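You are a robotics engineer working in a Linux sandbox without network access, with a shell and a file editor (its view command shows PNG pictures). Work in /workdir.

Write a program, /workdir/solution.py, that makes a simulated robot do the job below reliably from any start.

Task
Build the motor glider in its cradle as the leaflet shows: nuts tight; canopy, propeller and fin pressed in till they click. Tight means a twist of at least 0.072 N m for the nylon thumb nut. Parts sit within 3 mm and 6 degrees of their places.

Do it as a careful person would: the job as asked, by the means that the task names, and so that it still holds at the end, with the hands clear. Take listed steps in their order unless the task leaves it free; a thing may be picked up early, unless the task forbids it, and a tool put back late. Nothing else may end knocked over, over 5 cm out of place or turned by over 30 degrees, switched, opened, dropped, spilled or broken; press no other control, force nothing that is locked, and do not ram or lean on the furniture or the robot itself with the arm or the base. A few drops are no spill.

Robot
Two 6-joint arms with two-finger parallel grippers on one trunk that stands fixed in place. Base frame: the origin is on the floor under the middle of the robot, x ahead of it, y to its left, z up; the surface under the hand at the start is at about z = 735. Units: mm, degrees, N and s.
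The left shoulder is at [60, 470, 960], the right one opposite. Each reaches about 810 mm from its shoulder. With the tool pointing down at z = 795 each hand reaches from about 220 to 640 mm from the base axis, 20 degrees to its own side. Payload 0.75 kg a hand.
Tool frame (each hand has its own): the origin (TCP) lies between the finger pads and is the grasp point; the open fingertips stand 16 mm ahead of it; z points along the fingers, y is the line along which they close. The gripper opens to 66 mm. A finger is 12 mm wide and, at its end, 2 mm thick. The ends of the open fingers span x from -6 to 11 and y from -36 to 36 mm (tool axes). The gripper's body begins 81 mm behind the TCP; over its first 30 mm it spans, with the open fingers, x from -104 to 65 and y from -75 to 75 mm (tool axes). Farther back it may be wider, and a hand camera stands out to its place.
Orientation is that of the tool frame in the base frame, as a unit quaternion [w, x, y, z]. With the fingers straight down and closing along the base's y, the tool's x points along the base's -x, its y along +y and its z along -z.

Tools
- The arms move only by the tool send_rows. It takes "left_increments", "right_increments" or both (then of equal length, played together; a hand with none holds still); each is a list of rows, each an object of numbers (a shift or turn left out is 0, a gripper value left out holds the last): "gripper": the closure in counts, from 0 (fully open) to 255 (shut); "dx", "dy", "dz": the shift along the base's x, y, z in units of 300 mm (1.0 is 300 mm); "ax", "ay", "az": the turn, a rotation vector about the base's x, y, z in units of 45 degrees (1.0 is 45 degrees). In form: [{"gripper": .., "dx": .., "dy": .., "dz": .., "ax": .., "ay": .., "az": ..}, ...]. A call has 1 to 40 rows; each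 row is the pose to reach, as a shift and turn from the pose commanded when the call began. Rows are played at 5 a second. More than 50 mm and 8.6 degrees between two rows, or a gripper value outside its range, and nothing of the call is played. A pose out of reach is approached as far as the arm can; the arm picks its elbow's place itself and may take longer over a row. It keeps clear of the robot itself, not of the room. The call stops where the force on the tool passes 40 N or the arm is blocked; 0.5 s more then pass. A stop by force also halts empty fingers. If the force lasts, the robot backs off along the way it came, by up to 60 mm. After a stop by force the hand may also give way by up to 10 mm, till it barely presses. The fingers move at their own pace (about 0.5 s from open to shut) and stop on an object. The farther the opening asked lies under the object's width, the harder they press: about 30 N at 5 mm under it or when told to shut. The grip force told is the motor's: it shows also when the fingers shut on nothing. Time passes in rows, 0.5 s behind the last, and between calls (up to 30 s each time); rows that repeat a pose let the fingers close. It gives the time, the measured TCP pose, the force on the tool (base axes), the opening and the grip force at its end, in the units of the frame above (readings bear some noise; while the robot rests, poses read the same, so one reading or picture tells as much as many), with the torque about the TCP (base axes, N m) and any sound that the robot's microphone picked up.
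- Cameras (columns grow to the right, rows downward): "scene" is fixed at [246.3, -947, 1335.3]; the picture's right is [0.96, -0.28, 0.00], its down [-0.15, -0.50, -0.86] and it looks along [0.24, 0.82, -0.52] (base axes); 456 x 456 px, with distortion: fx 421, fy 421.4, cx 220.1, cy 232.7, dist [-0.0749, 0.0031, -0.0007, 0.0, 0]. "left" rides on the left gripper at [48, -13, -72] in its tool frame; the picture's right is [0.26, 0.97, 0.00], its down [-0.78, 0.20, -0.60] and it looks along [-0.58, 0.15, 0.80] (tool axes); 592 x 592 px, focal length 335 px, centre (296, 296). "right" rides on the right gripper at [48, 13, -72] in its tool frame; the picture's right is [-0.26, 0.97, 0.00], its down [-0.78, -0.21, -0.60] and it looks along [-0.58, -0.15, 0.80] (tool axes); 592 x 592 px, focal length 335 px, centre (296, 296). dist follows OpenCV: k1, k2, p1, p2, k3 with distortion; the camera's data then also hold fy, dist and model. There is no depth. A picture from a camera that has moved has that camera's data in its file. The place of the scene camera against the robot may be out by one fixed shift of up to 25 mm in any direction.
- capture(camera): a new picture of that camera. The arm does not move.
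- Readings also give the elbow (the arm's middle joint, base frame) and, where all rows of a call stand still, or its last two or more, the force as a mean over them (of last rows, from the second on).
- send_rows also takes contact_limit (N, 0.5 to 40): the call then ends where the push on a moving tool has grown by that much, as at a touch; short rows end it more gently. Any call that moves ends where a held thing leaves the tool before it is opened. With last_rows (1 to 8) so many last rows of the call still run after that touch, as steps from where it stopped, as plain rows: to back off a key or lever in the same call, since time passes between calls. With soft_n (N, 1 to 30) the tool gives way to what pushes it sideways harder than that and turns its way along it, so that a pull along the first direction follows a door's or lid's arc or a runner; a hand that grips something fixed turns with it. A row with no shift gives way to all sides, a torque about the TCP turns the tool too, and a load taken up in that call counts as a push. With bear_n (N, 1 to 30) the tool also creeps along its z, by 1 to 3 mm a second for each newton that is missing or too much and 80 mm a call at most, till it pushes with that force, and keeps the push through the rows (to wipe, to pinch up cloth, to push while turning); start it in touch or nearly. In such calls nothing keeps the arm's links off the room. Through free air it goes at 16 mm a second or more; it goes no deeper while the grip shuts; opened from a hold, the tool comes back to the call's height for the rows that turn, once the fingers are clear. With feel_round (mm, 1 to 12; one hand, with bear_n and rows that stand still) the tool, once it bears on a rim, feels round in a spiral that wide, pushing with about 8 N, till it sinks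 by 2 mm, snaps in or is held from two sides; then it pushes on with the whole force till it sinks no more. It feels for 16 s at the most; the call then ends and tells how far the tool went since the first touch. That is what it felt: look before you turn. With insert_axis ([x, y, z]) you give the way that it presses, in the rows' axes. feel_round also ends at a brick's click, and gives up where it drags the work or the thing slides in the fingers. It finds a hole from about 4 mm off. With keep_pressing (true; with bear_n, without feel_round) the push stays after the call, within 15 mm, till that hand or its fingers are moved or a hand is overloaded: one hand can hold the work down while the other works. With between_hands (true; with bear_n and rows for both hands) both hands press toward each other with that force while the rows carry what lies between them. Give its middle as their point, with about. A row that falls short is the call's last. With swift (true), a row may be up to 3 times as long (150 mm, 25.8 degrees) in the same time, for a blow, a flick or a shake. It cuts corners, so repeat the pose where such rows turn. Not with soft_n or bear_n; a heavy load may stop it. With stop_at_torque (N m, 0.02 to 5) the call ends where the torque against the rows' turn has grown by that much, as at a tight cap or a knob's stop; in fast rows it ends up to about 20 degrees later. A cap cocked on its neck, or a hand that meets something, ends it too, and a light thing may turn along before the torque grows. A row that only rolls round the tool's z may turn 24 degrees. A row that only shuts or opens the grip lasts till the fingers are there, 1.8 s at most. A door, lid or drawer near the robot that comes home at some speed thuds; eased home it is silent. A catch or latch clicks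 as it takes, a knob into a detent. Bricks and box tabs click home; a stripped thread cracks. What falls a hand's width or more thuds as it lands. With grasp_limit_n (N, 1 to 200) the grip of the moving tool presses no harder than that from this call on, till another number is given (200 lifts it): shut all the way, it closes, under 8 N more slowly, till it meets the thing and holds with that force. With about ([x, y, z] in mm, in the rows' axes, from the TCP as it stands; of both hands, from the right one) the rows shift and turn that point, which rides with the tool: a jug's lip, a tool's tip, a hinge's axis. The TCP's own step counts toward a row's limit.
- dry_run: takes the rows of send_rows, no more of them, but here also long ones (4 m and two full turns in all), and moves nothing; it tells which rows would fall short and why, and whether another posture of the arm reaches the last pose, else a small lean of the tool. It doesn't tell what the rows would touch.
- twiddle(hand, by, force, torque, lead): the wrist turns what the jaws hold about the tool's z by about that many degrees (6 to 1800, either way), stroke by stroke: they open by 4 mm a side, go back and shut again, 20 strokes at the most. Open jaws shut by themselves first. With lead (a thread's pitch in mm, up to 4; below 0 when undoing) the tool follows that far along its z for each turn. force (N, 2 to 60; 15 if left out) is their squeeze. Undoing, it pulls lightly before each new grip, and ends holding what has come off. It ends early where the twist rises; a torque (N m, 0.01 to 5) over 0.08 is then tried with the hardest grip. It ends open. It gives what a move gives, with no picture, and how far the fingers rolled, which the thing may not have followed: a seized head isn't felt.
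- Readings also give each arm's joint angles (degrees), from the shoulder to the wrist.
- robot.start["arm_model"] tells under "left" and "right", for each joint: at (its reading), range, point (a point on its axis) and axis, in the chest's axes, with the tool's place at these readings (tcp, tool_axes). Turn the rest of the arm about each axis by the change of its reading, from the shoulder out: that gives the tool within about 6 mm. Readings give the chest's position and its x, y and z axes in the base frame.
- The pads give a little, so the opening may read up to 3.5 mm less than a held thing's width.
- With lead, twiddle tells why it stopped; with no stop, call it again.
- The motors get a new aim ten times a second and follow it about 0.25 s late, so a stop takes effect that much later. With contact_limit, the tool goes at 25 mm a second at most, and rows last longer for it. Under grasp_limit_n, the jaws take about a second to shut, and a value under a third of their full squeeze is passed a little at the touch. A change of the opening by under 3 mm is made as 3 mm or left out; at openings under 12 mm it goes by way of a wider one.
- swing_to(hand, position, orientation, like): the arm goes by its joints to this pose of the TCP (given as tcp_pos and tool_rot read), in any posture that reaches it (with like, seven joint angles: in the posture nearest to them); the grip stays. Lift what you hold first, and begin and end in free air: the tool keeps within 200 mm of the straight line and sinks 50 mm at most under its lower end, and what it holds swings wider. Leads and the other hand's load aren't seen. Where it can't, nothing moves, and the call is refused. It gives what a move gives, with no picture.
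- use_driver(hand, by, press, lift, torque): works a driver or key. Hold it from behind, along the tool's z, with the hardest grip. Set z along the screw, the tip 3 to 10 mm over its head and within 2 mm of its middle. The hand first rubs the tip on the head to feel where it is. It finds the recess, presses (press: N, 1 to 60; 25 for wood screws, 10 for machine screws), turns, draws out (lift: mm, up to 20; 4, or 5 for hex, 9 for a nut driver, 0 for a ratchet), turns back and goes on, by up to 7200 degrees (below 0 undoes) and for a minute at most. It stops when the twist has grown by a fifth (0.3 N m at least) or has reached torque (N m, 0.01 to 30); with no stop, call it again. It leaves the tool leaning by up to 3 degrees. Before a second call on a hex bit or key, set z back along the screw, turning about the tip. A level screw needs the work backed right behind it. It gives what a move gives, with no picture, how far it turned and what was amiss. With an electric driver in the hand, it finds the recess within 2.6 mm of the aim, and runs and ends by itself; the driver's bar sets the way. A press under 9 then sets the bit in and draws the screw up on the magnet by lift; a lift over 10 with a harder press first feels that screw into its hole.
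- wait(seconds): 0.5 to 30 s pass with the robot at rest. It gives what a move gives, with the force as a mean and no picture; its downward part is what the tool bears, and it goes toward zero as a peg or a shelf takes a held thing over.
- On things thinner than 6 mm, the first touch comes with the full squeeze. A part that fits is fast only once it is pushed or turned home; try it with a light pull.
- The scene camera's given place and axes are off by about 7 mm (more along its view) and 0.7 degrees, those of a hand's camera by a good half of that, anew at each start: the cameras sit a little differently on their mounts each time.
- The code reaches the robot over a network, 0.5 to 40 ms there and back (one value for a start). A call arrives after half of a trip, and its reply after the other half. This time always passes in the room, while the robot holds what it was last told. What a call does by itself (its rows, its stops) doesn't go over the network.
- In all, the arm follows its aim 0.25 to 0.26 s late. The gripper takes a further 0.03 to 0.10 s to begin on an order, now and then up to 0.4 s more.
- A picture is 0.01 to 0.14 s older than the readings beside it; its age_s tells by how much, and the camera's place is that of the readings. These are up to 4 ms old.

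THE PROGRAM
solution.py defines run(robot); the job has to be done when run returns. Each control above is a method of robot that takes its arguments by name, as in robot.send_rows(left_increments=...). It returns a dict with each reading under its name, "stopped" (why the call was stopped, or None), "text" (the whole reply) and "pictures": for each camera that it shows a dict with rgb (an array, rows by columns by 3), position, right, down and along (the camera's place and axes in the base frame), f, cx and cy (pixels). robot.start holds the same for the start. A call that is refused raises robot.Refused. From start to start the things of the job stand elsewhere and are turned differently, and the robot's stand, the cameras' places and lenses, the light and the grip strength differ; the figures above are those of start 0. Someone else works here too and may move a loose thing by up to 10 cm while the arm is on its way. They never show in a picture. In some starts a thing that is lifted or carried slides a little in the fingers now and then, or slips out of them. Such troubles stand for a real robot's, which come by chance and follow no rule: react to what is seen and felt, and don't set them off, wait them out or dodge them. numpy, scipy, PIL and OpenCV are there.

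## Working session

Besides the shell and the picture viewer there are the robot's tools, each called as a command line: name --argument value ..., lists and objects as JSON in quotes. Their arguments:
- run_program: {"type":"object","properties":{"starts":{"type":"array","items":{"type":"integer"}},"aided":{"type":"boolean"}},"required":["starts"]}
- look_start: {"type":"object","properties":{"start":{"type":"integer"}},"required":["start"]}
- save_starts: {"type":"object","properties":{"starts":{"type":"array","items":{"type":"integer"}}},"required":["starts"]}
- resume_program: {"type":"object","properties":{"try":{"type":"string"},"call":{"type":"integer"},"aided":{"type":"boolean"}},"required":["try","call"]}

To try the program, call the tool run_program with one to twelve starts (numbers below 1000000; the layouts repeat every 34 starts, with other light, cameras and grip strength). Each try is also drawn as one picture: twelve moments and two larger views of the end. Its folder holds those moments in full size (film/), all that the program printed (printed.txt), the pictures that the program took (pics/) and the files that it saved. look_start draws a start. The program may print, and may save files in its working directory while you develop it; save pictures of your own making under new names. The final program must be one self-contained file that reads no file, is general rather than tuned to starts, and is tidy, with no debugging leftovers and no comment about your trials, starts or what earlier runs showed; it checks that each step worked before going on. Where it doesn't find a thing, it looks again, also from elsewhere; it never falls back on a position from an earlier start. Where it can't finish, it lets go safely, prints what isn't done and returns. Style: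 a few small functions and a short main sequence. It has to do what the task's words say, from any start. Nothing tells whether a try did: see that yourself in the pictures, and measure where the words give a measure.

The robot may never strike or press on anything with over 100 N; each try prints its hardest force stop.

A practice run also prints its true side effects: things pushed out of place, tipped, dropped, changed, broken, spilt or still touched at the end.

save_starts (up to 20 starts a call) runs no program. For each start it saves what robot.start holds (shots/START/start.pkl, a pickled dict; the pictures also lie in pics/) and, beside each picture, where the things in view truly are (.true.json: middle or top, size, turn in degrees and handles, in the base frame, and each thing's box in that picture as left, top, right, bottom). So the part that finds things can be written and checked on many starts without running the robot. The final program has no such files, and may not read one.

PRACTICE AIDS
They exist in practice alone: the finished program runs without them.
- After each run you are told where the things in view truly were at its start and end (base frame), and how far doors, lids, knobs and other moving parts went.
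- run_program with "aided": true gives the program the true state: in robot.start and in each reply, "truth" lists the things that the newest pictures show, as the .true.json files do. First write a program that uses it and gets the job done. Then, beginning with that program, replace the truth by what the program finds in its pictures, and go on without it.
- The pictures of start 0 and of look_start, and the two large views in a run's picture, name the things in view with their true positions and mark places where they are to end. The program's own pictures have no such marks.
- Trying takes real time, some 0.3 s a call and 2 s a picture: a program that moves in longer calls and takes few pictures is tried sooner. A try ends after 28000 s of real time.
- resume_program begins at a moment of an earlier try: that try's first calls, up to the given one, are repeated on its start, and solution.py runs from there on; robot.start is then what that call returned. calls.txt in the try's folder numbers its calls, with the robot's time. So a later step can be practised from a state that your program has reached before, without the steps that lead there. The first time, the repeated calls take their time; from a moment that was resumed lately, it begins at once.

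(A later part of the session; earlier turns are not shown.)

```bash
cd /workdir; wc -l src/*.py dev/*.py
```

```text
   205 src/a_geom.py
   106 src/b_model.py
   194 src/c_view.py
   253 src/d_arm.py
    69 src/e_kit.py
   169 src/f_plan.py
    90 src/g_find.py
   288 src/h_job.py
    61 src/i_main.py
    35 dev/arm0.py
    27 dev/ba.py
    42 dev/base0.py
    11 dev/c1.py
    29 dev/cal_f.py
    27 dev/cal_fus.py
    79 dev/cal_parts.py
    32 dev/col.py
    70 dev/dv.py
    18 dev/em.py
    33 dev/em2.py
    23 dev/fr.py
    10 dev/fr2.py
    23 dev/ft.py
    69 dev/grid0.py
    72 dev/harness.py
    36 dev/kin.py
    23 dev/ld.py
    17 dev/m7.py
    38 dev/meas.py
    17 dev/mkviews.py
    14 dev/mont.py
    15 dev/mv.py
    24 dev/rp.py
    16 dev/sag.py
    44 dev/sim.py
    17 dev/sv.py
    15 dev/t1.py
    16 dev/t2.py
     8 dev/t3.py
    12 dev/t4.py
    21 dev/t5.py
     5 dev/t6.py
     7 dev/t7.py
     6 dev/t8.py
     7 dev/t9.py
    13 dev/t_grid.py
    16 dev/why.py
    11 dev/x1.py
    15 dev/x2.py
    21 dev/x3.py
    29 dev/x4.py
    20 dev/x5.py
    21 dev/x6.py
    13 dev/x7.py
    16 dev/x8.py
    22 dev/x9.py
    11 dev/zoom.py
  2601 total
```

```bash
cd /workdir; cat src/a_geom.py src/b_model.py src/c_view.py
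```

```text
"""Builds the motor glider in its cradle.

All places are in the board's frame: the origin is the middle of the board's top, x points away from the robot, y toward
the glider's nose and z up. Units are mm, degrees and N. The hand cameras find their own place from the board's grid,
which calibrates each arm as it works; parts are measured by fitting their outlines to the pictures.
"""
import collections
import functools
import itertools

import cv2
import numpy as np
from numpy.linalg import inv, norm
from scipy.spatial import ConvexHull

X, Y, Z = np.eye(3)
HOOKS = []  #DEV
def note(*a): [h(*a) for h in HOOKS]  #DEV


class Trouble(Exception):
    """A step did not work out."""


# ---------------------------------------------------------------- geometry

def rot(vector):
    """Rotation matrix of a rotation vector in degrees."""
    return cv2.Rodrigues(np.radians(np.asarray(vector, float)))[0]


def rotvec(matrix):
    return np.degrees(cv2.Rodrigues(np.ascontiguousarray(matrix[:3, :3]))[0].ravel())


def pose(place=(0, 0, 0), turn=(0, 0, 0)):
    """4 x 4 pose from a place and a rotation vector or matrix."""
    result = np.eye(4)
    result[:3, :3] = turn if np.ndim(turn) == 2 else rot(turn)
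    result[:3, 3] = place
    return result


def apply(frame, points):
    return np.asarray(points, float) @ frame[:3, :3].T + frame[:3, 3]


def moved(frame, step, about=None):
    """The frame shifted by step[:3] and turned by step[3:] (if given) about a point, both in the outer axes."""
    about = frame[:3, 3] if about is None else np.asarray(about, float)
    turn = rot(step[3:]) if len(step) > 3 else np.eye(3)
    return pose(about + step[:3] + turn @ (frame[:3, 3] - about), turn @ frame[:3, :3])


def between(start, end, about=None):
    """The step with which moved() takes start to end."""
    about = start[:3, 3] if about is None else np.asarray(about, float)
    change = end @ inv(start)
    return np.r_[apply(change, about) - about, rotvec(change)]


def unit(vectors):
    return vectors / np.maximum(norm(vectors, axis=-1, keepdims=True), 1e-12)


def heading(frame):
    return np.degrees(np.arctan2(frame[1, 0], frame[0, 0]))


def angle(a, b):
    return np.degrees(np.arccos(np.clip(unit(a) @ unit(b), -1, 1)))


class Solid:
    """A convex body. Its tint tells how its colour stands out from what is round it (None: its outline isn't used)."""

    def __init__(self, points, tint=None):
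        hull = ConvexHull(np.asarray(points, float))
        normals = hull.equations[:, :3]
        pairs = [(i, j) for i, row in enumerate(hull.neighbors) for j in row if j > i and normals[i] @ normals[j] < 0.999999]
        self.tint = tint
        self.points = hull.points[hull.vertices]
        self.faces = hull.points[hull.simplices]
        walls = np.c_[np.r_[np.eye(3), -np.eye(3)], np.r_[-hull.max_bound, hull.min_bound]]
        self.planes = np.unique(np.r_[hull.equations, walls].round(5), axis=0)
        self.ends = np.array([hull.points[np.intersect1d(*hull.simplices[list(pair)])] for pair in pairs])
        self.sides = normals[np.array(pairs)]
        self.middle = (self.points.min(0) + self.points.max(0)) / 2
        self.radius = norm(self.points - self.middle, axis=1).max()

    def hit(self, eye, rays):
        """How far along each unit ray from the eye the body begins (inf where the ray misses it)."""
        result = np.full(len(rays), np.inf)
        near = norm(np.cross(rays, self.middle - eye), axis=1) < self.radius
        slope = rays[near] @ self.planes[:, :3].T + 1e-12
        reach = -(self.planes[:, :3] @ eye + self.planes[:, 3]) / slope
        enter, leave = np.where(slope < 0, reach, 0).max(1), np.where(slope > 0, reach, np.inf).min(1)
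        result[near] = np.where(enter < leave, enter, np.inf)
        return result

    def distance(self, points):
        """A lower bound of each point's distance from the body, negative inside."""
        return (points @ self.planes[:, :3].T + self.planes[:, 3]).max(1)

    def outline(self, eye):
        """The edges that bound the body as seen from the eye, each running with the body on its left."""
        facing = np.einsum('ijk,ik->ij', self.sides, eye - self.ends[:, 0]) > 0
        ends = self.ends[facing[:, 0] != facing[:, 1]]
        left = np.cross(ends[:, 1] - ends[:, 0], self.points.mean(0) - ends[:, 0])
        return np.where((np.sum(left * (eye - ends[:, 0]), 1) > 0)[:, None, None], ends, ends[:, ::-1])


class Mark:
    """A flat patch on a surface; its corners run anticlockwise as seen from outside.

    Where it is the top of a wall (1) or the mouth of a pocket (-1), only edges that hide their wall are used.
    """

    def __init__(self, corners, tint, sides=None, wall=0):
        corners = np.asarray(corners, float)
        self.corners, self.tint, self.sides, self.wall = corners, tint, sides, wall
        self.normal = unit(np.cross(corners, np.roll(corners, -1, 0)).sum(0))
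        self.ends = np.stack([corners, np.roll(corners, -1, 0)], 1)[slice(None) if sides is None else list(sides)]

    def at(self, frame):
        return Mark(apply(frame, self.corners), self.tint, self.sides, self.wall)

    def outline(self, eye):
        sights, walls = unit(eye - self.ends.mean(1)), unit(np.cross(self.ends[:, 1] - self.ends[:, 0], self.normal))
        return self.ends[(sights @ self.normal > 0.15) & (self.wall * np.sum(sights * walls, 1) < 0.04)]


class Shape:
    """Solids and marks in one frame."""

    def __init__(self, solids, marks=()):
        self.solids, self.marks = list(solids), list(marks)
        self.points = np.vstack([solid.points for solid in self.solids])
        self.low, self.high = self.points.min(0), self.points.max(0)
        self.middle = (self.low + self.high) / 2

    def at(self, frame):
        return Shape([Solid(apply(frame, solid.points), solid.tint) for solid in self.solids], [mark.at(frame) for mark in self.marks])

    def cloud(self, spacing):
        """Points all over the solids' surfaces."""
        patches = [self.points]
        for face in np.vstack([solid.faces for solid in self.solids]):
            count = int(norm(face - np.roll(face, 1, 0), axis=1).max() / spacing) + 1
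            a, b = np.triu_indices(count + 1)
            patches.append(np.c_[a, b - a, count - b] @ face / count)
        points = np.vstack(patches)
        return np.r_[self.points, points[np.unique((points / spacing).round(), axis=0, return_index=True)[1]]]

    def distance(self, points, slack):
        """The least room between the shape and points with a slack round each; more than 25 mm is told as 25."""
        near = np.all((points > self.low - 30) & (points < self.high + 30), 1)
        points, slack = points[near], slack[near]
        return min((solid.distance(points) - slack).min(initial=25.0) for solid in self.solids) if near.any() else 25.0


def spread(*deviations):
    return np.diag(np.square(np.array(deviations, float)))


def turned(covariance, frame):
    """A covariance of steps along the frame's own axes, for steps along the outer ones."""
    axes = np.kron(np.eye(2), frame[:3, :3])
    return axes @ covariance @ axes.T


def corners(xs, ys, zs):
    return np.array(list(itertools.product(xs, ys, zs)), float)


def bevelled(length, width, height, bevel):
    """Corners of a box that stands on the origin, with its edges cut back."""
    half = np.array([length, width, height]) / 2
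    return np.vstack([corners(*[(-s, s) for s in half - bevel * (1 - axis)]) for axis in np.eye(3)]) + half * Z


def ring(radius, x, y, z, count=20):
    turns = np.arange(count) * 2 * np.pi / count
    return np.c_[x + radius * np.cos(turns), y + radius * np.sin(turns), np.full(count, z)]


def rectangle(x, y, z, size_x, size_y):
    return np.array([(-1, -1, 0), (1, -1, 0), (1, 1, 0), (-1, 1, 0)]) * (size_x / 2, size_y / 2, 0) + (x, y, z)


def mirrored(points, axis):
    points = np.asarray(points, float)
    return np.vstack([points, points * (1 - 2 * axis)])


def lathe(profile, count):
    """Points of a body turned about y, from (y, radius) pairs."""
    return np.vstack([ring(radius, 0, 0, y, count) for y, radius in profile])[:, [0, 2, 1]]


def oval(y, half_width, low, high, roundness, turns):
    """A cross-section between a box (roundness 0) and an ellipse (1), at the given angles."""
    sides = np.c_[np.cos(np.radians(turns)), np.sin(np.radians(turns))].round(9)
    across, up = (np.sign(sides) * np.abs(sides) ** roundness).T
    return np.c_[half_width * across, np.full(len(up), y), (high + low + (high - low) * up) / 2]
from a_geom import *  #DEV


# ---------------------------------------------------------------- the kit and the hand
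# Each part is drawn as it sits in the finished glider: y toward the nose, z up.

DARK, WHITE, PALE = (-0.33, -0.33, -0.33), (0.8, 0.3, -0.1), (1.0, 0.0, -0.6)
RED, YELLOW, BLUE, ORANGE = (1.0, -0.7, -0.5), (0.6, 0.4, -1.0), (-0.7, -0.5, 0.4), (1.0, -0.2, -0.8)
BOARD_HALF, BOARD_THICKNESS = np.array([195.0, 450.0]), 12.0
GRID = (np.array([-172.27, -123.05, -73.89, -24.84, 24.79, 73.93, 123.11, 172.23]),
        np.array([-422.16, -372.39, -322.61, -272.72, -223.09, -174.15, -124.38, -74.62, -24.89,
                  24.98, 74.73, 124.45, 174.16, 223.79, 272.82, 322.55, 372.27, 422.07]))
DECK, STUDS, STUD_TOP, WING_TOP = 64.0, (50.0, 6.0), 100.0, 89.0
POSTS = ((-12, 150, 44), 20), ((2, -203.5, 34), 31)
PINCH = np.array([4.2, 0.0, 14.6])


def cylinder(radius, y, low, high, tint=None, count=10):
    return Solid(np.r_[ring(radius, 0, y, low, count), ring(radius, 0, y, high, count)], tint)


def fuselage_shape():
    stations = [(170, 22, 38), (-20, 22.1, 38), (-142.4, 11.1, 44), (-207, 9.1, 46)]
    sections = [np.r_[corners((-w, w), [y], (DECK, keel + 8)), corners((8 - w, w - 8), [y], [keel])] for y, w, keel in stations]
    turns = np.arange(0, 360, 22.5)
    nose = np.r_[oval(170, 21.1, 37, 71.3, 0.35, turns), oval(185, 20.2, 37.2, 72.7, 0.8, turns), oval(200, 13.5, 42.5, 69.5, 1, turns)]
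    saddle = np.r_[corners((-22, 22), (76.6, -22), [DECK]), corners((-20, 20), (76.6, -5), [80])]
    solids = [Solid(np.r_[a, b]) for a, b in zip(sections, sections[1:])] + [Solid(nose, RED), Solid(saddle)]
    solids += [cylinder(2, y, 80, STUD_TOP) for y in STUDS] + [cylinder(2, y, DECK, 68) for y in (-153, -199)]
    rear = [(side * w, y, DECK) for side in (-1, 1) for y, w, _ in stations[1:][::-side]]
    marks = [Mark(rectangle(0, 123.5, DECK, 44.1, 93), WHITE, (1, 3), 1), Mark(rear, WHITE, range(5), 1), Mark(rectangle(0, 160, DECK, 40, 20), WHITE, [2])]
    pockets = [(136, 17, 45), (96, 15, 23), (-39, 11.9, 22.9), (-71, 11.9, 22.9), (-176, 5.6, 26.8)]
    marks += [Mark(rectangle(0, y, DECK, width, length), DARK, wall=-1) for y, width, length in pockets]
    return Shape(solids, marks + [Mark(oval(200, 3.2, 52.8, 59.2, 1, -turns), (-1.0, 0.5, 0.5))])


def blocks(*ranges):
    return Shape([Solid(corners(*block)) for block in ranges])


def canopy_shape():
    arches = [(46, 20.7, 10.4), (33.3, 21.5, 18.9), (5.7, 21.5, 25.3), (-25.4, 21.5, 24.3), (-46, 21.2, 18)]
    return Shape([Solid(np.vstack([oval(y, w, -h, h, 0.75, np.arange(0, 181, 15)) for y, w, h in arches]), DARK)])


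def propeller_shape():
    blade = np.array([(x, 6.1 + side * sweep + skin, side * chord) for x, sweep, chord in ((12, -1.9, 3.8), (29, -1.7, 5.6), (53, -0.25, 2.2))
                      for side in (-1, 1) for skin in (-0.5, 0.5)])
    spinner = lathe([(0, 13), (16.3, 13), (24, 10.7), (30.1, 6.1), (33, 1.5)], 16)
    return Shape([Solid(spinner, WHITE), Solid(lathe([(0, 2), (-9, 2), (-12, 0.8)], 8)), Solid(blade, DARK), Solid(blade * (-1, 1, -1), DARK)])


def tailplane_shape():
    outline = mirrored([(12, 30.1), (79.7, 8.1), (85.9, -2.1), (85.9, -23.9), (77.5, -29)], X[:2])
    marks = [Mark(rectangle(0, 0, 5, 5.6, 26.8), DARK), Mark(rectangle(0, -8, 5, 124.2, 34), (0.0, 0.6, 0.4), (1, 3))]
    return Shape([Solid([(x, y, z) for x, y in outline for z in (0, 5)], PALE)], marks + [Mark(ring(2.25, 0, y, 5, 10), DARK) for y in (-23, 23)])


def fin_shape():
    outline = [(29.7, 16), (-5.4, 77.9), (-12.1, 83.7), (-29.8, 83.7), (-36, 77.6), (-31.9, 16)]
    return Shape([Solid([(x, y, z) for y, z in outline for x in (-2.5, 2.5)], RED), Solid(corners((-2.5, 2.5), (-13, 13), (0, 16)), RED)])


def wing_shape():
    half = np.array([(16, 40.1, 2.2), (16, 33.8, 7.5), (16, 16.6, 9.5), (16, -38.2, 1.2), (16, 32.3, 0),
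                     (218.7, 32.8, 15.5), (218.7, 28.5, 19.7), (218.7, 16.7, 21), (218.7, -21, 14.8), (218.7, 27.4, 14.9),
                     (231, 27.2, 16.8), (231, 15.7, 18.4), (231, -11.1, 14.6)])
    marks = [Mark(ring(2.4, 0, y, 9, 10), DARK) for y in (-22, 22)] + [Mark([(-7, 30, 9), (7, 30, 9), (0, 38, 9)], RED)]
    return Shape([Solid(corners((-16, 16), (-38, 40), (0, 9)), PALE), Solid(half, PALE), Solid(half * (-1, 1, 1), PALE)], marks)


def servo_shape():
    return Shape([Solid(bevelled(11, 22, 20, 1.3), BLUE), cylinder(4.5, -5, 20, 24), Solid(corners((-9, 9), (-7.2, -2.8), (24.3, 25.7)), WHITE)])


def nut_shape():
    body = np.vstack([ring(radius, 0, 0, z) for radius, z in ((6.7, 0), (7.75, 1), (7.75, 11), (6.7, 12))])
    return Shape([Solid(body, ORANGE)], [Mark(ring(2.2, 0, 0, z, 10)[::way], (-1.0, 0.0, 0.3)) for z, way in ((12, 1), (0, -1))])


GROUND = blocks(((-250, 500), (-800, 800), (-60, -BOARD_THICKNESS)), ((-195, 195), (-450, 450), (-BOARD_THICKNESS, 0)))
STANDS = blocks(((-19, 49), (140, 160), (0, 56)), ((-19, 49), (-10, 10), (0, 56)), ((-5, 35), (-208, -188), (0, 46)),
                ((-5, 35), (-219, -208), (0, 59)), ((-15, 19), (369, 389), (0, 10)), ((89, 111), (-400, -370), (0, 10)),
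                ((-29, -21), (-301, -269), (0, 10)), ((61, 69), (-301, -269), (0, 10)))
FUSELAGE, WING = fuselage_shape(), wing_shape()
FUSELAGE_HOME, WING_HOME = pose((15, 0, 0)), pose((-114, 0, 12), (0, 0, 90))
LANDMARKS = Shape(FUSELAGE.at(FUSELAGE_HOME).solids + WING.at(WING_HOME).solids,
                  [Mark(rectangle(0, 0, 0, 384, 894), (-1.0, -0.1, 0.9))] + FUSELAGE.at(FUSELAGE_HOME).marks[:3])
FINGER = (np.array([(-0.8, 0, 15), (-0.8, 1.6, 15), (9.2, 0, 14.3), (9.2, 1.6, 14.3),
                    (-19.1, 5, -36.9), (-19.1, 25.2, -36.9), (20, 5, -39.6), (20, 25.2, -39.6)]),
          np.r_[corners((-21, 19), (5, 26), [-33]), corners((-27, 25), (5, 27), (-41, -55)), corners((-22, 19), (6, 27), [-81])])
PALM = Shape(blocks(((-24, 24), (-75, 75), (-115, -81)), ((24, 50), (-24, 24), (-100, -86)), ((-106, -24), (-26, 26), (-150, -100)),
                    ((-32, 32), (-36, 36), (-230, -115))).solids
             + [Solid([(x, y, z) for x, z in ((56, -72), (67, -83), (57, -95), (45, -84)) for y in (-26, 26)])])
FINGER_CLOUD, PALM_CLOUD = np.r_[Shape([Solid(FINGER[0])]).cloud(2.5), Shape([Solid(FINGER[1])]).cloud(6)], PALM.cloud(8)


def fingers(gap):
    return Shape([Solid((piece + gap / 2 * Y) * (1, side, 1), tint) for side in (-1, 1) for piece, tint in zip(FINGER, (DARK, None))])


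@functools.lru_cache(64)
def hand_cloud(gap):
    """Points over the hand in the tool's frame, and the room that each needs beyond the fingertips'."""
    points = np.r_[mirrored(FINGER_CLOUD + gap / 2 * Y, Y), PALM_CLOUD]
    return points, np.clip(-points[:, 2] / 12, 0, 6)
from b_model import *  #DEV


# ---------------------------------------------------------------- pictures

class View:
    """A picture with the pose of its camera and the things that may hide others in it."""

    def __init__(self, picture, camera):
        self.rgb = cv2.GaussianBlur(picture['rgb'].astype('f4'), (0, 0), 0.7)
        self.focal, self.centre = picture['f'], np.array([picture['cx'], picture['cy']]) - 0.5
        self.size = self.rgb.shape[0]
        self.camera = camera

    @staticmethod
    def planned(camera):
        """A blank view, to work out what a hand's camera would see."""
        return View(dict(rgb=np.zeros((592, 1, 3)), f=335, cx=296, cy=296), camera)

    def project(self, points):
        local = apply(inv(self.camera), points)
        return local[..., :2] / np.maximum(local[..., 2:], 1.0) * self.focal + self.centre

    def rays(self, pixels):
        return unit(np.c_[(pixels - self.centre) / self.focal, np.ones(len(pixels))]) @ self.camera[:3, :3].T

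    def on_level(self, pixels, height):
        rays = self.rays(np.atleast_2d(pixels))
        return self.camera[:3, 3] + rays * ((height - self.camera[2, 3]) / np.minimum(rays[:, 2:], -1e-3))

    def inside(self, pixels, margin):
        return np.all((pixels > margin) & (pixels < self.size - 1 - margin), -1)

    def colours(self, pixels):
        return cv2.remap(self.rgb, pixels.astype('f4'), None, cv2.INTER_LINEAR, borderMode=cv2.BORDER_REPLICATE)

    def depths(self, pixels, shape, frame):
        """For each solid of the shape, how far away it is behind each pixel."""
        eye, rays = apply(inv(frame), self.camera[:3, 3]), self.rays(pixels) @ frame[:3, :3]
        return np.array([solid.hit(eye, rays) for solid in shape.solids])

    def across(self, points, tangents):
        """Pixels of edge points, and the unit steps in the picture that lead outward across the edge."""
        pixels = self.project(points)
        along = unit(self.project(points + 0.1 * tangents) - pixels)
        return pixels, np.c_[-along[:, 1], along[:, 0]]

    def samples(self, shape, frame, others, spacing=4.0):
        """Points on the shape's edges that are in plain sight, in its own frame, with their tangents and tints."""
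        eye, found = apply(inv(frame), self.camera[:3, 3]), [np.zeros((0, 11))]
        for index, item in enumerate(shape.solids + shape.marks):
            for a, b in item.outline(eye) if item.tint is not None else ():
                count = int(min(norm(np.subtract(*self.project(apply(frame, (a, b))))) / spacing + 0.6, 150))
                shares = (np.arange(count)[:, None] + 0.5) / max(count, 1)
                found.append(np.c_[a + shares * (b - a), np.tile(np.r_[unit(b - a), item.tint, index, norm(b - a)], (count, 1))])
        found = np.vstack(found)
        found = found[self.inside(self.project(apply(frame, found[:, :3])), 4) & (apply(inv(self.camera) @ frame, found[:, :3])[:, 2] > 5)]
        pixels, outward = self.across(apply(frame, found[:, :3]), found[:, 3:6] @ frame[:3, :3].T)
        away, owner = norm(found[:, :3] - eye, axis=1), found[:, 9].astype(int)
        keep = self.depths(pixels, shape, frame).min(0) > away - 1.5
        beyond = self.depths(pixels + 2 * outward, shape, frame)
        for index, solid in enumerate(shape.solids):
            alike = [i for i, other in enumerate(shape.solids) if other.tint == solid.tint or other.tint is None]
            keep &= (owner != index) | np.isinf(beyond[alike].min(0))
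        for (other, place), side in itertools.product(others, (-3, 3)):
            keep &= self.depths(pixels + side * outward, other, place).min(0) > away - 0.5
        return found[keep, :3], found[keep, 3:6], found[keep, 6:9]

    def edges(self, pixels, outward, tints, reach):
        """Along each outward step, where the best edge of the right tint lies (nan where there is none)."""
        steps, along = np.arange(-reach - 3, reach + 3.1, 0.5), outward[:, ::-1] * (1, -1)
        lines = pixels[:, None] + steps[:, None] * outward[:, None]
        colours = sum(self.colours(lines + side * along[:, None]) for side in (-1.2, 0, 1.2)) / 3
        logs = np.log(colours + 12)
        contrast = np.einsum('ijk,ik->ij', logs[:, 2:-10] - logs[:, 10:-2], tints)
        slope = norm(colours[:, 6:-4] - colours[:, 4:-6], axis=2)
        before, here, after = slope[:, :-2], slope[:, 1:-1], slope[:, 2:]
        offsets = steps[6:-6]
        score = np.where((here >= before) & (here > after) & (here > 4) & (contrast > 0.1), np.minimum(contrast, 0.7), 0)
        score *= np.exp(-(offsets / reach) ** 2)
        rows, best = np.arange(len(pixels)), score.argmax(1)
        before, here, after = before[rows, best], here[rows, best], after[rows, best]
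        exact = offsets[best] + 0.25 * (after - before) / np.maximum(2 * here - before - after, 1e-6)
        return np.where(score[rows, best] > 0, exact, np.nan)

    def contrasts(self, shape, frame, shifts):
        """How well the shape's outline stands out with the shape shifted along its own axes by each of these."""
        points, tangents, tints = self.samples(shape, frame, ())
        _, outward = self.across(apply(frame, points), tangents @ frame[:3, :3].T)
        pixels = self.project(apply(frame, points + shifts[:, None]))
        inner, outer = [np.log(self.colours(pixels + side * outward) + 12) for side in (-4, 4)]
        return np.clip(np.sum((inner - outer) * tints, 2), 0, 0.5).mean(1)

    def fit(self, shape, frame, doubt, others=(), reaches=(8, 4, 2), about=None):
        """Moves a shape from a guessed pose until its edges lie on the picture's.

        doubt is the guess's covariance for a step about the given point. Returns the pose, its covariance, the number
        of edge points that agree and the number that should be in sight.
        """
        about, guess = frame[:3, 3] if about is None else about, frame
        prior = weight = inv(doubt)
        agree = np.zeros(0, bool)
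        for reach in reaches:
            points, tangents, tints = self.samples(shape, frame, others)
            if len(points) < 6:
                return guess, doubt, 0, len(points)
            pixels, outward = self.across(apply(frame, points), tangents @ frame[:3, :3].T)
            offsets = self.edges(pixels, outward, tints, reach)
            seen = np.isfinite(offsets)
            targets = pixels + outward * np.nan_to_num(offsets)[:, None]
            for scale in np.maximum(reach * np.array([1, 0.5, 0.35, 0.25]), 0.6):
                world, done = apply(frame, points), between(guess, frame, about)
                pixels, local = self.project(world), apply(inv(self.camera), world)
                miss = np.sum((pixels - targets) * outward, 1)
                pull = np.c_[outward, -np.sum(outward * local[:, :2], 1) / local[:, 2]] * self.focal / local[:, 2:] @ self.camera[:3, :3].T
                slopes = np.c_[pull, np.radians(np.cross(world - about - done[:3], pull))]
                trust = seen / (1 + (miss / scale) ** 2) ** 2 / max(reach / 2, 1) ** 2
                weight = slopes.T @ (slopes * trust[:, None]) + prior
                frame = moved(frame, -np.linalg.solve(weight, slopes.T @ (trust * miss) + prior @ done), about + done[:3])
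            agree = seen & (np.abs(miss) < 1.2)
        return frame, inv(weight), int(agree.sum()), len(agree)

    def board_mask(self):
        red, green, blue = np.moveaxis(cv2.GaussianBlur(self.rgb, (0, 0), 1.0) + 2, 2, 0)
        return (blue > 1.25 * red) & (blue < 3.4 * red) & (green > 1.1 * red) & (blue > 1.08 * green) & (blue < 1.85 * green) & (blue > 40)

    def grid_lines(self):
        """Pixels on the middle of the board's thin pale lines, and the lines' directions there."""
        mask = cv2.erode(self.board_mask().astype('u1'), np.ones((9, 9), 'u1')) > 0
        if mask.sum() < 500:
            return np.zeros((0, 2)), np.zeros((0, 2))
        smooth = cv2.GaussianBlur(np.log(self.rgb[..., 0] + self.rgb[..., 1] + 10), (0, 0), 1.2)
        dx, dy = cv2.Sobel(smooth, -1, 1, 0) / 8, cv2.Sobel(smooth, -1, 0, 1) / 8
        xx, xy, yy = [cv2.GaussianBlur(cv2.Sobel(a, -1, i, 1 - i) / 8, (0, 0), 0.6) for a, i in ((dx, 1), (dx, 0), (dy, 0))]
        strength = np.hypot((xx - yy) / 2, xy)
        crest = np.maximum(strength - (xx + yy) / 2, 0) * mask
        cos2, sin2, total = [cv2.GaussianBlur(a * crest, (0, 0), 3) for a in ((yy - xx) / 2, -xy, strength)]
        nx, ny = np.cos(np.arctan2(sin2, cos2) / 2), np.sin(np.arctan2(sin2, cos2) / 2)
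        bend = xx * nx * nx + 2 * xy * nx * ny + yy * ny * ny
        shift = -(dx * nx + dy * ny) / np.minimum(bend, -1e-6)
        on = mask & (bend < -3.5 * np.median(np.abs(bend[mask]))) & (np.abs(shift) < 0.55) & (np.hypot(cos2, sin2) > 0.7 * total)
        _, labels, boxes, _ = cv2.connectedComponentsWithStats(cv2.dilate(on.astype('u1'), np.ones((3, 3), 'u1')))
        on &= (np.hypot(boxes[:, 2], boxes[:, 3]) > 14)[labels]
        return np.argwhere(on)[:, ::-1] + shift[on][:, None] * np.c_[nx[on], ny[on]], np.c_[-ny[on], nx[on]]

    def find_board(self, doubt, hand):
        """Corrects a camera pose that is far off by the outlines of the board and the big things on it.

        Returns the pose's covariance, or None where they don't fit.
        """
        sparse = np.argwhere(np.ones((self.size // 10,) * 2))[:, ::-1] * 10
        sparse = sparse[(self.rays(sparse)[:, 2] < -0.4) & (self.rgb[sparse[:, 1], sparse[:, 0]].max(1) > 60)]
        votes, spots = np.where(self.board_mask()[sparse[:, 1], sparse[:, 0]], 1, -0.5), self.on_level(sparse, 0)
        shifts, eye, tries = np.arange(-250, 251, 5), self.camera[:3, 3], []
        for turn in range(-12, 13, 4):
            turned_spots = (spots - eye) @ rot(turn * Z).T + eye
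            on_x, on_y = [1.0 * (np.abs(turned_spots[:, i] + shifts[:, None]) < BOARD_HALF[i]) for i in (0, 1)]
            scores = on_x * votes @ on_y.T
            i, j = np.unravel_index(scores.argmax(), scores.shape)
            tries.append((scores[i, j], np.array([shifts[i], shifts[j], 0, 0, 0, turn])))
        fits, step = [], max(tries, key=lambda entry: entry[0])[1]
        below = apply(inv(moved(self.camera, step)), np.r_[eye[:2] + step[:2], 0])
        for tilt in ((0, 0), (3, 3), (3, -3), (-3, 3), (-3, -3)):
            camera = moved(self.camera, step)
            camera = moved(camera, np.r_[0, 0, 0, tilt, 0], apply(camera, below))
            frame, sure, agree, expected = self.fit(LANDMARKS, self.camera @ inv(camera), doubt, [hand], (32, 20, 12, 6, 3, 2), eye)
            fits.append((agree, expected, frame, sure))
        agree, expected, frame, sure = max(fits, key=lambda entry: entry[0])
        self.camera = inv(frame) @ self.camera
        return 4 * sure + spread(1, 1, 1, 0.2, 0.2, 0.2) if agree > max(150, 0.55 * expected) else None

    def fit_grid(self, doubt):
        """Refines the camera's pose from the grid; returns the weight of that measurement, or None if there is none."""
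        pixels, directions = self.grid_lines()
        steep = self.rays(pixels)[:, 2] < -0.3
        pixels, directions, guess = pixels[steep], directions[steep], self.camera
        if len(pixels) < 100:
            return None
        planes = unit(np.cross(self.rays(pixels), self.rays(pixels + directions)))
        axes = (np.abs(planes[:, 1]) < np.abs(planes[:, 0])).astype(int)
        straight = np.abs(planes[np.arange(len(axes)), axes]) < 0.12
        pixels, along = pixels[straight], np.eye(3)[axes[straight]]
        for scale in (8, 5, 3, 2, 1, 1, 0.6, 0.6):
            rays, spots = self.rays(pixels), self.on_level(pixels, 0)
            for i, lines in enumerate(GRID):
                spots[:, i] = np.where(along[:, i], spots[:, i], lines[np.abs(spots[:, i, None] - lines).argmin(1)])
            planes = np.cross(spots - self.camera[:3, 3], along)
            gain = self.focal / norm((planes @ self.camera[:3, :3])[:, :2], axis=1) / (rays @ self.camera[:3, 2])
            miss = gain * np.sum(planes * rays, 1)
            slopes = gain[:, None] * np.c_[np.cross(rays, along), np.radians(np.cross(rays, planes))]
            weighted = slopes.T / (1 + (miss / scale) ** 2) ** 2 / 4
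            self.camera = moved(self.camera, -np.linalg.solve(weighted @ slopes + inv(doubt) / 4, weighted @ miss + inv(doubt) / 4 @ between(guess, self.camera)))
        agree = np.abs(miss) < 1.2
        return weighted @ slopes + inv(doubt) / 4 if agree.sum() > 80 and agree.mean() > 0.6 else None
```

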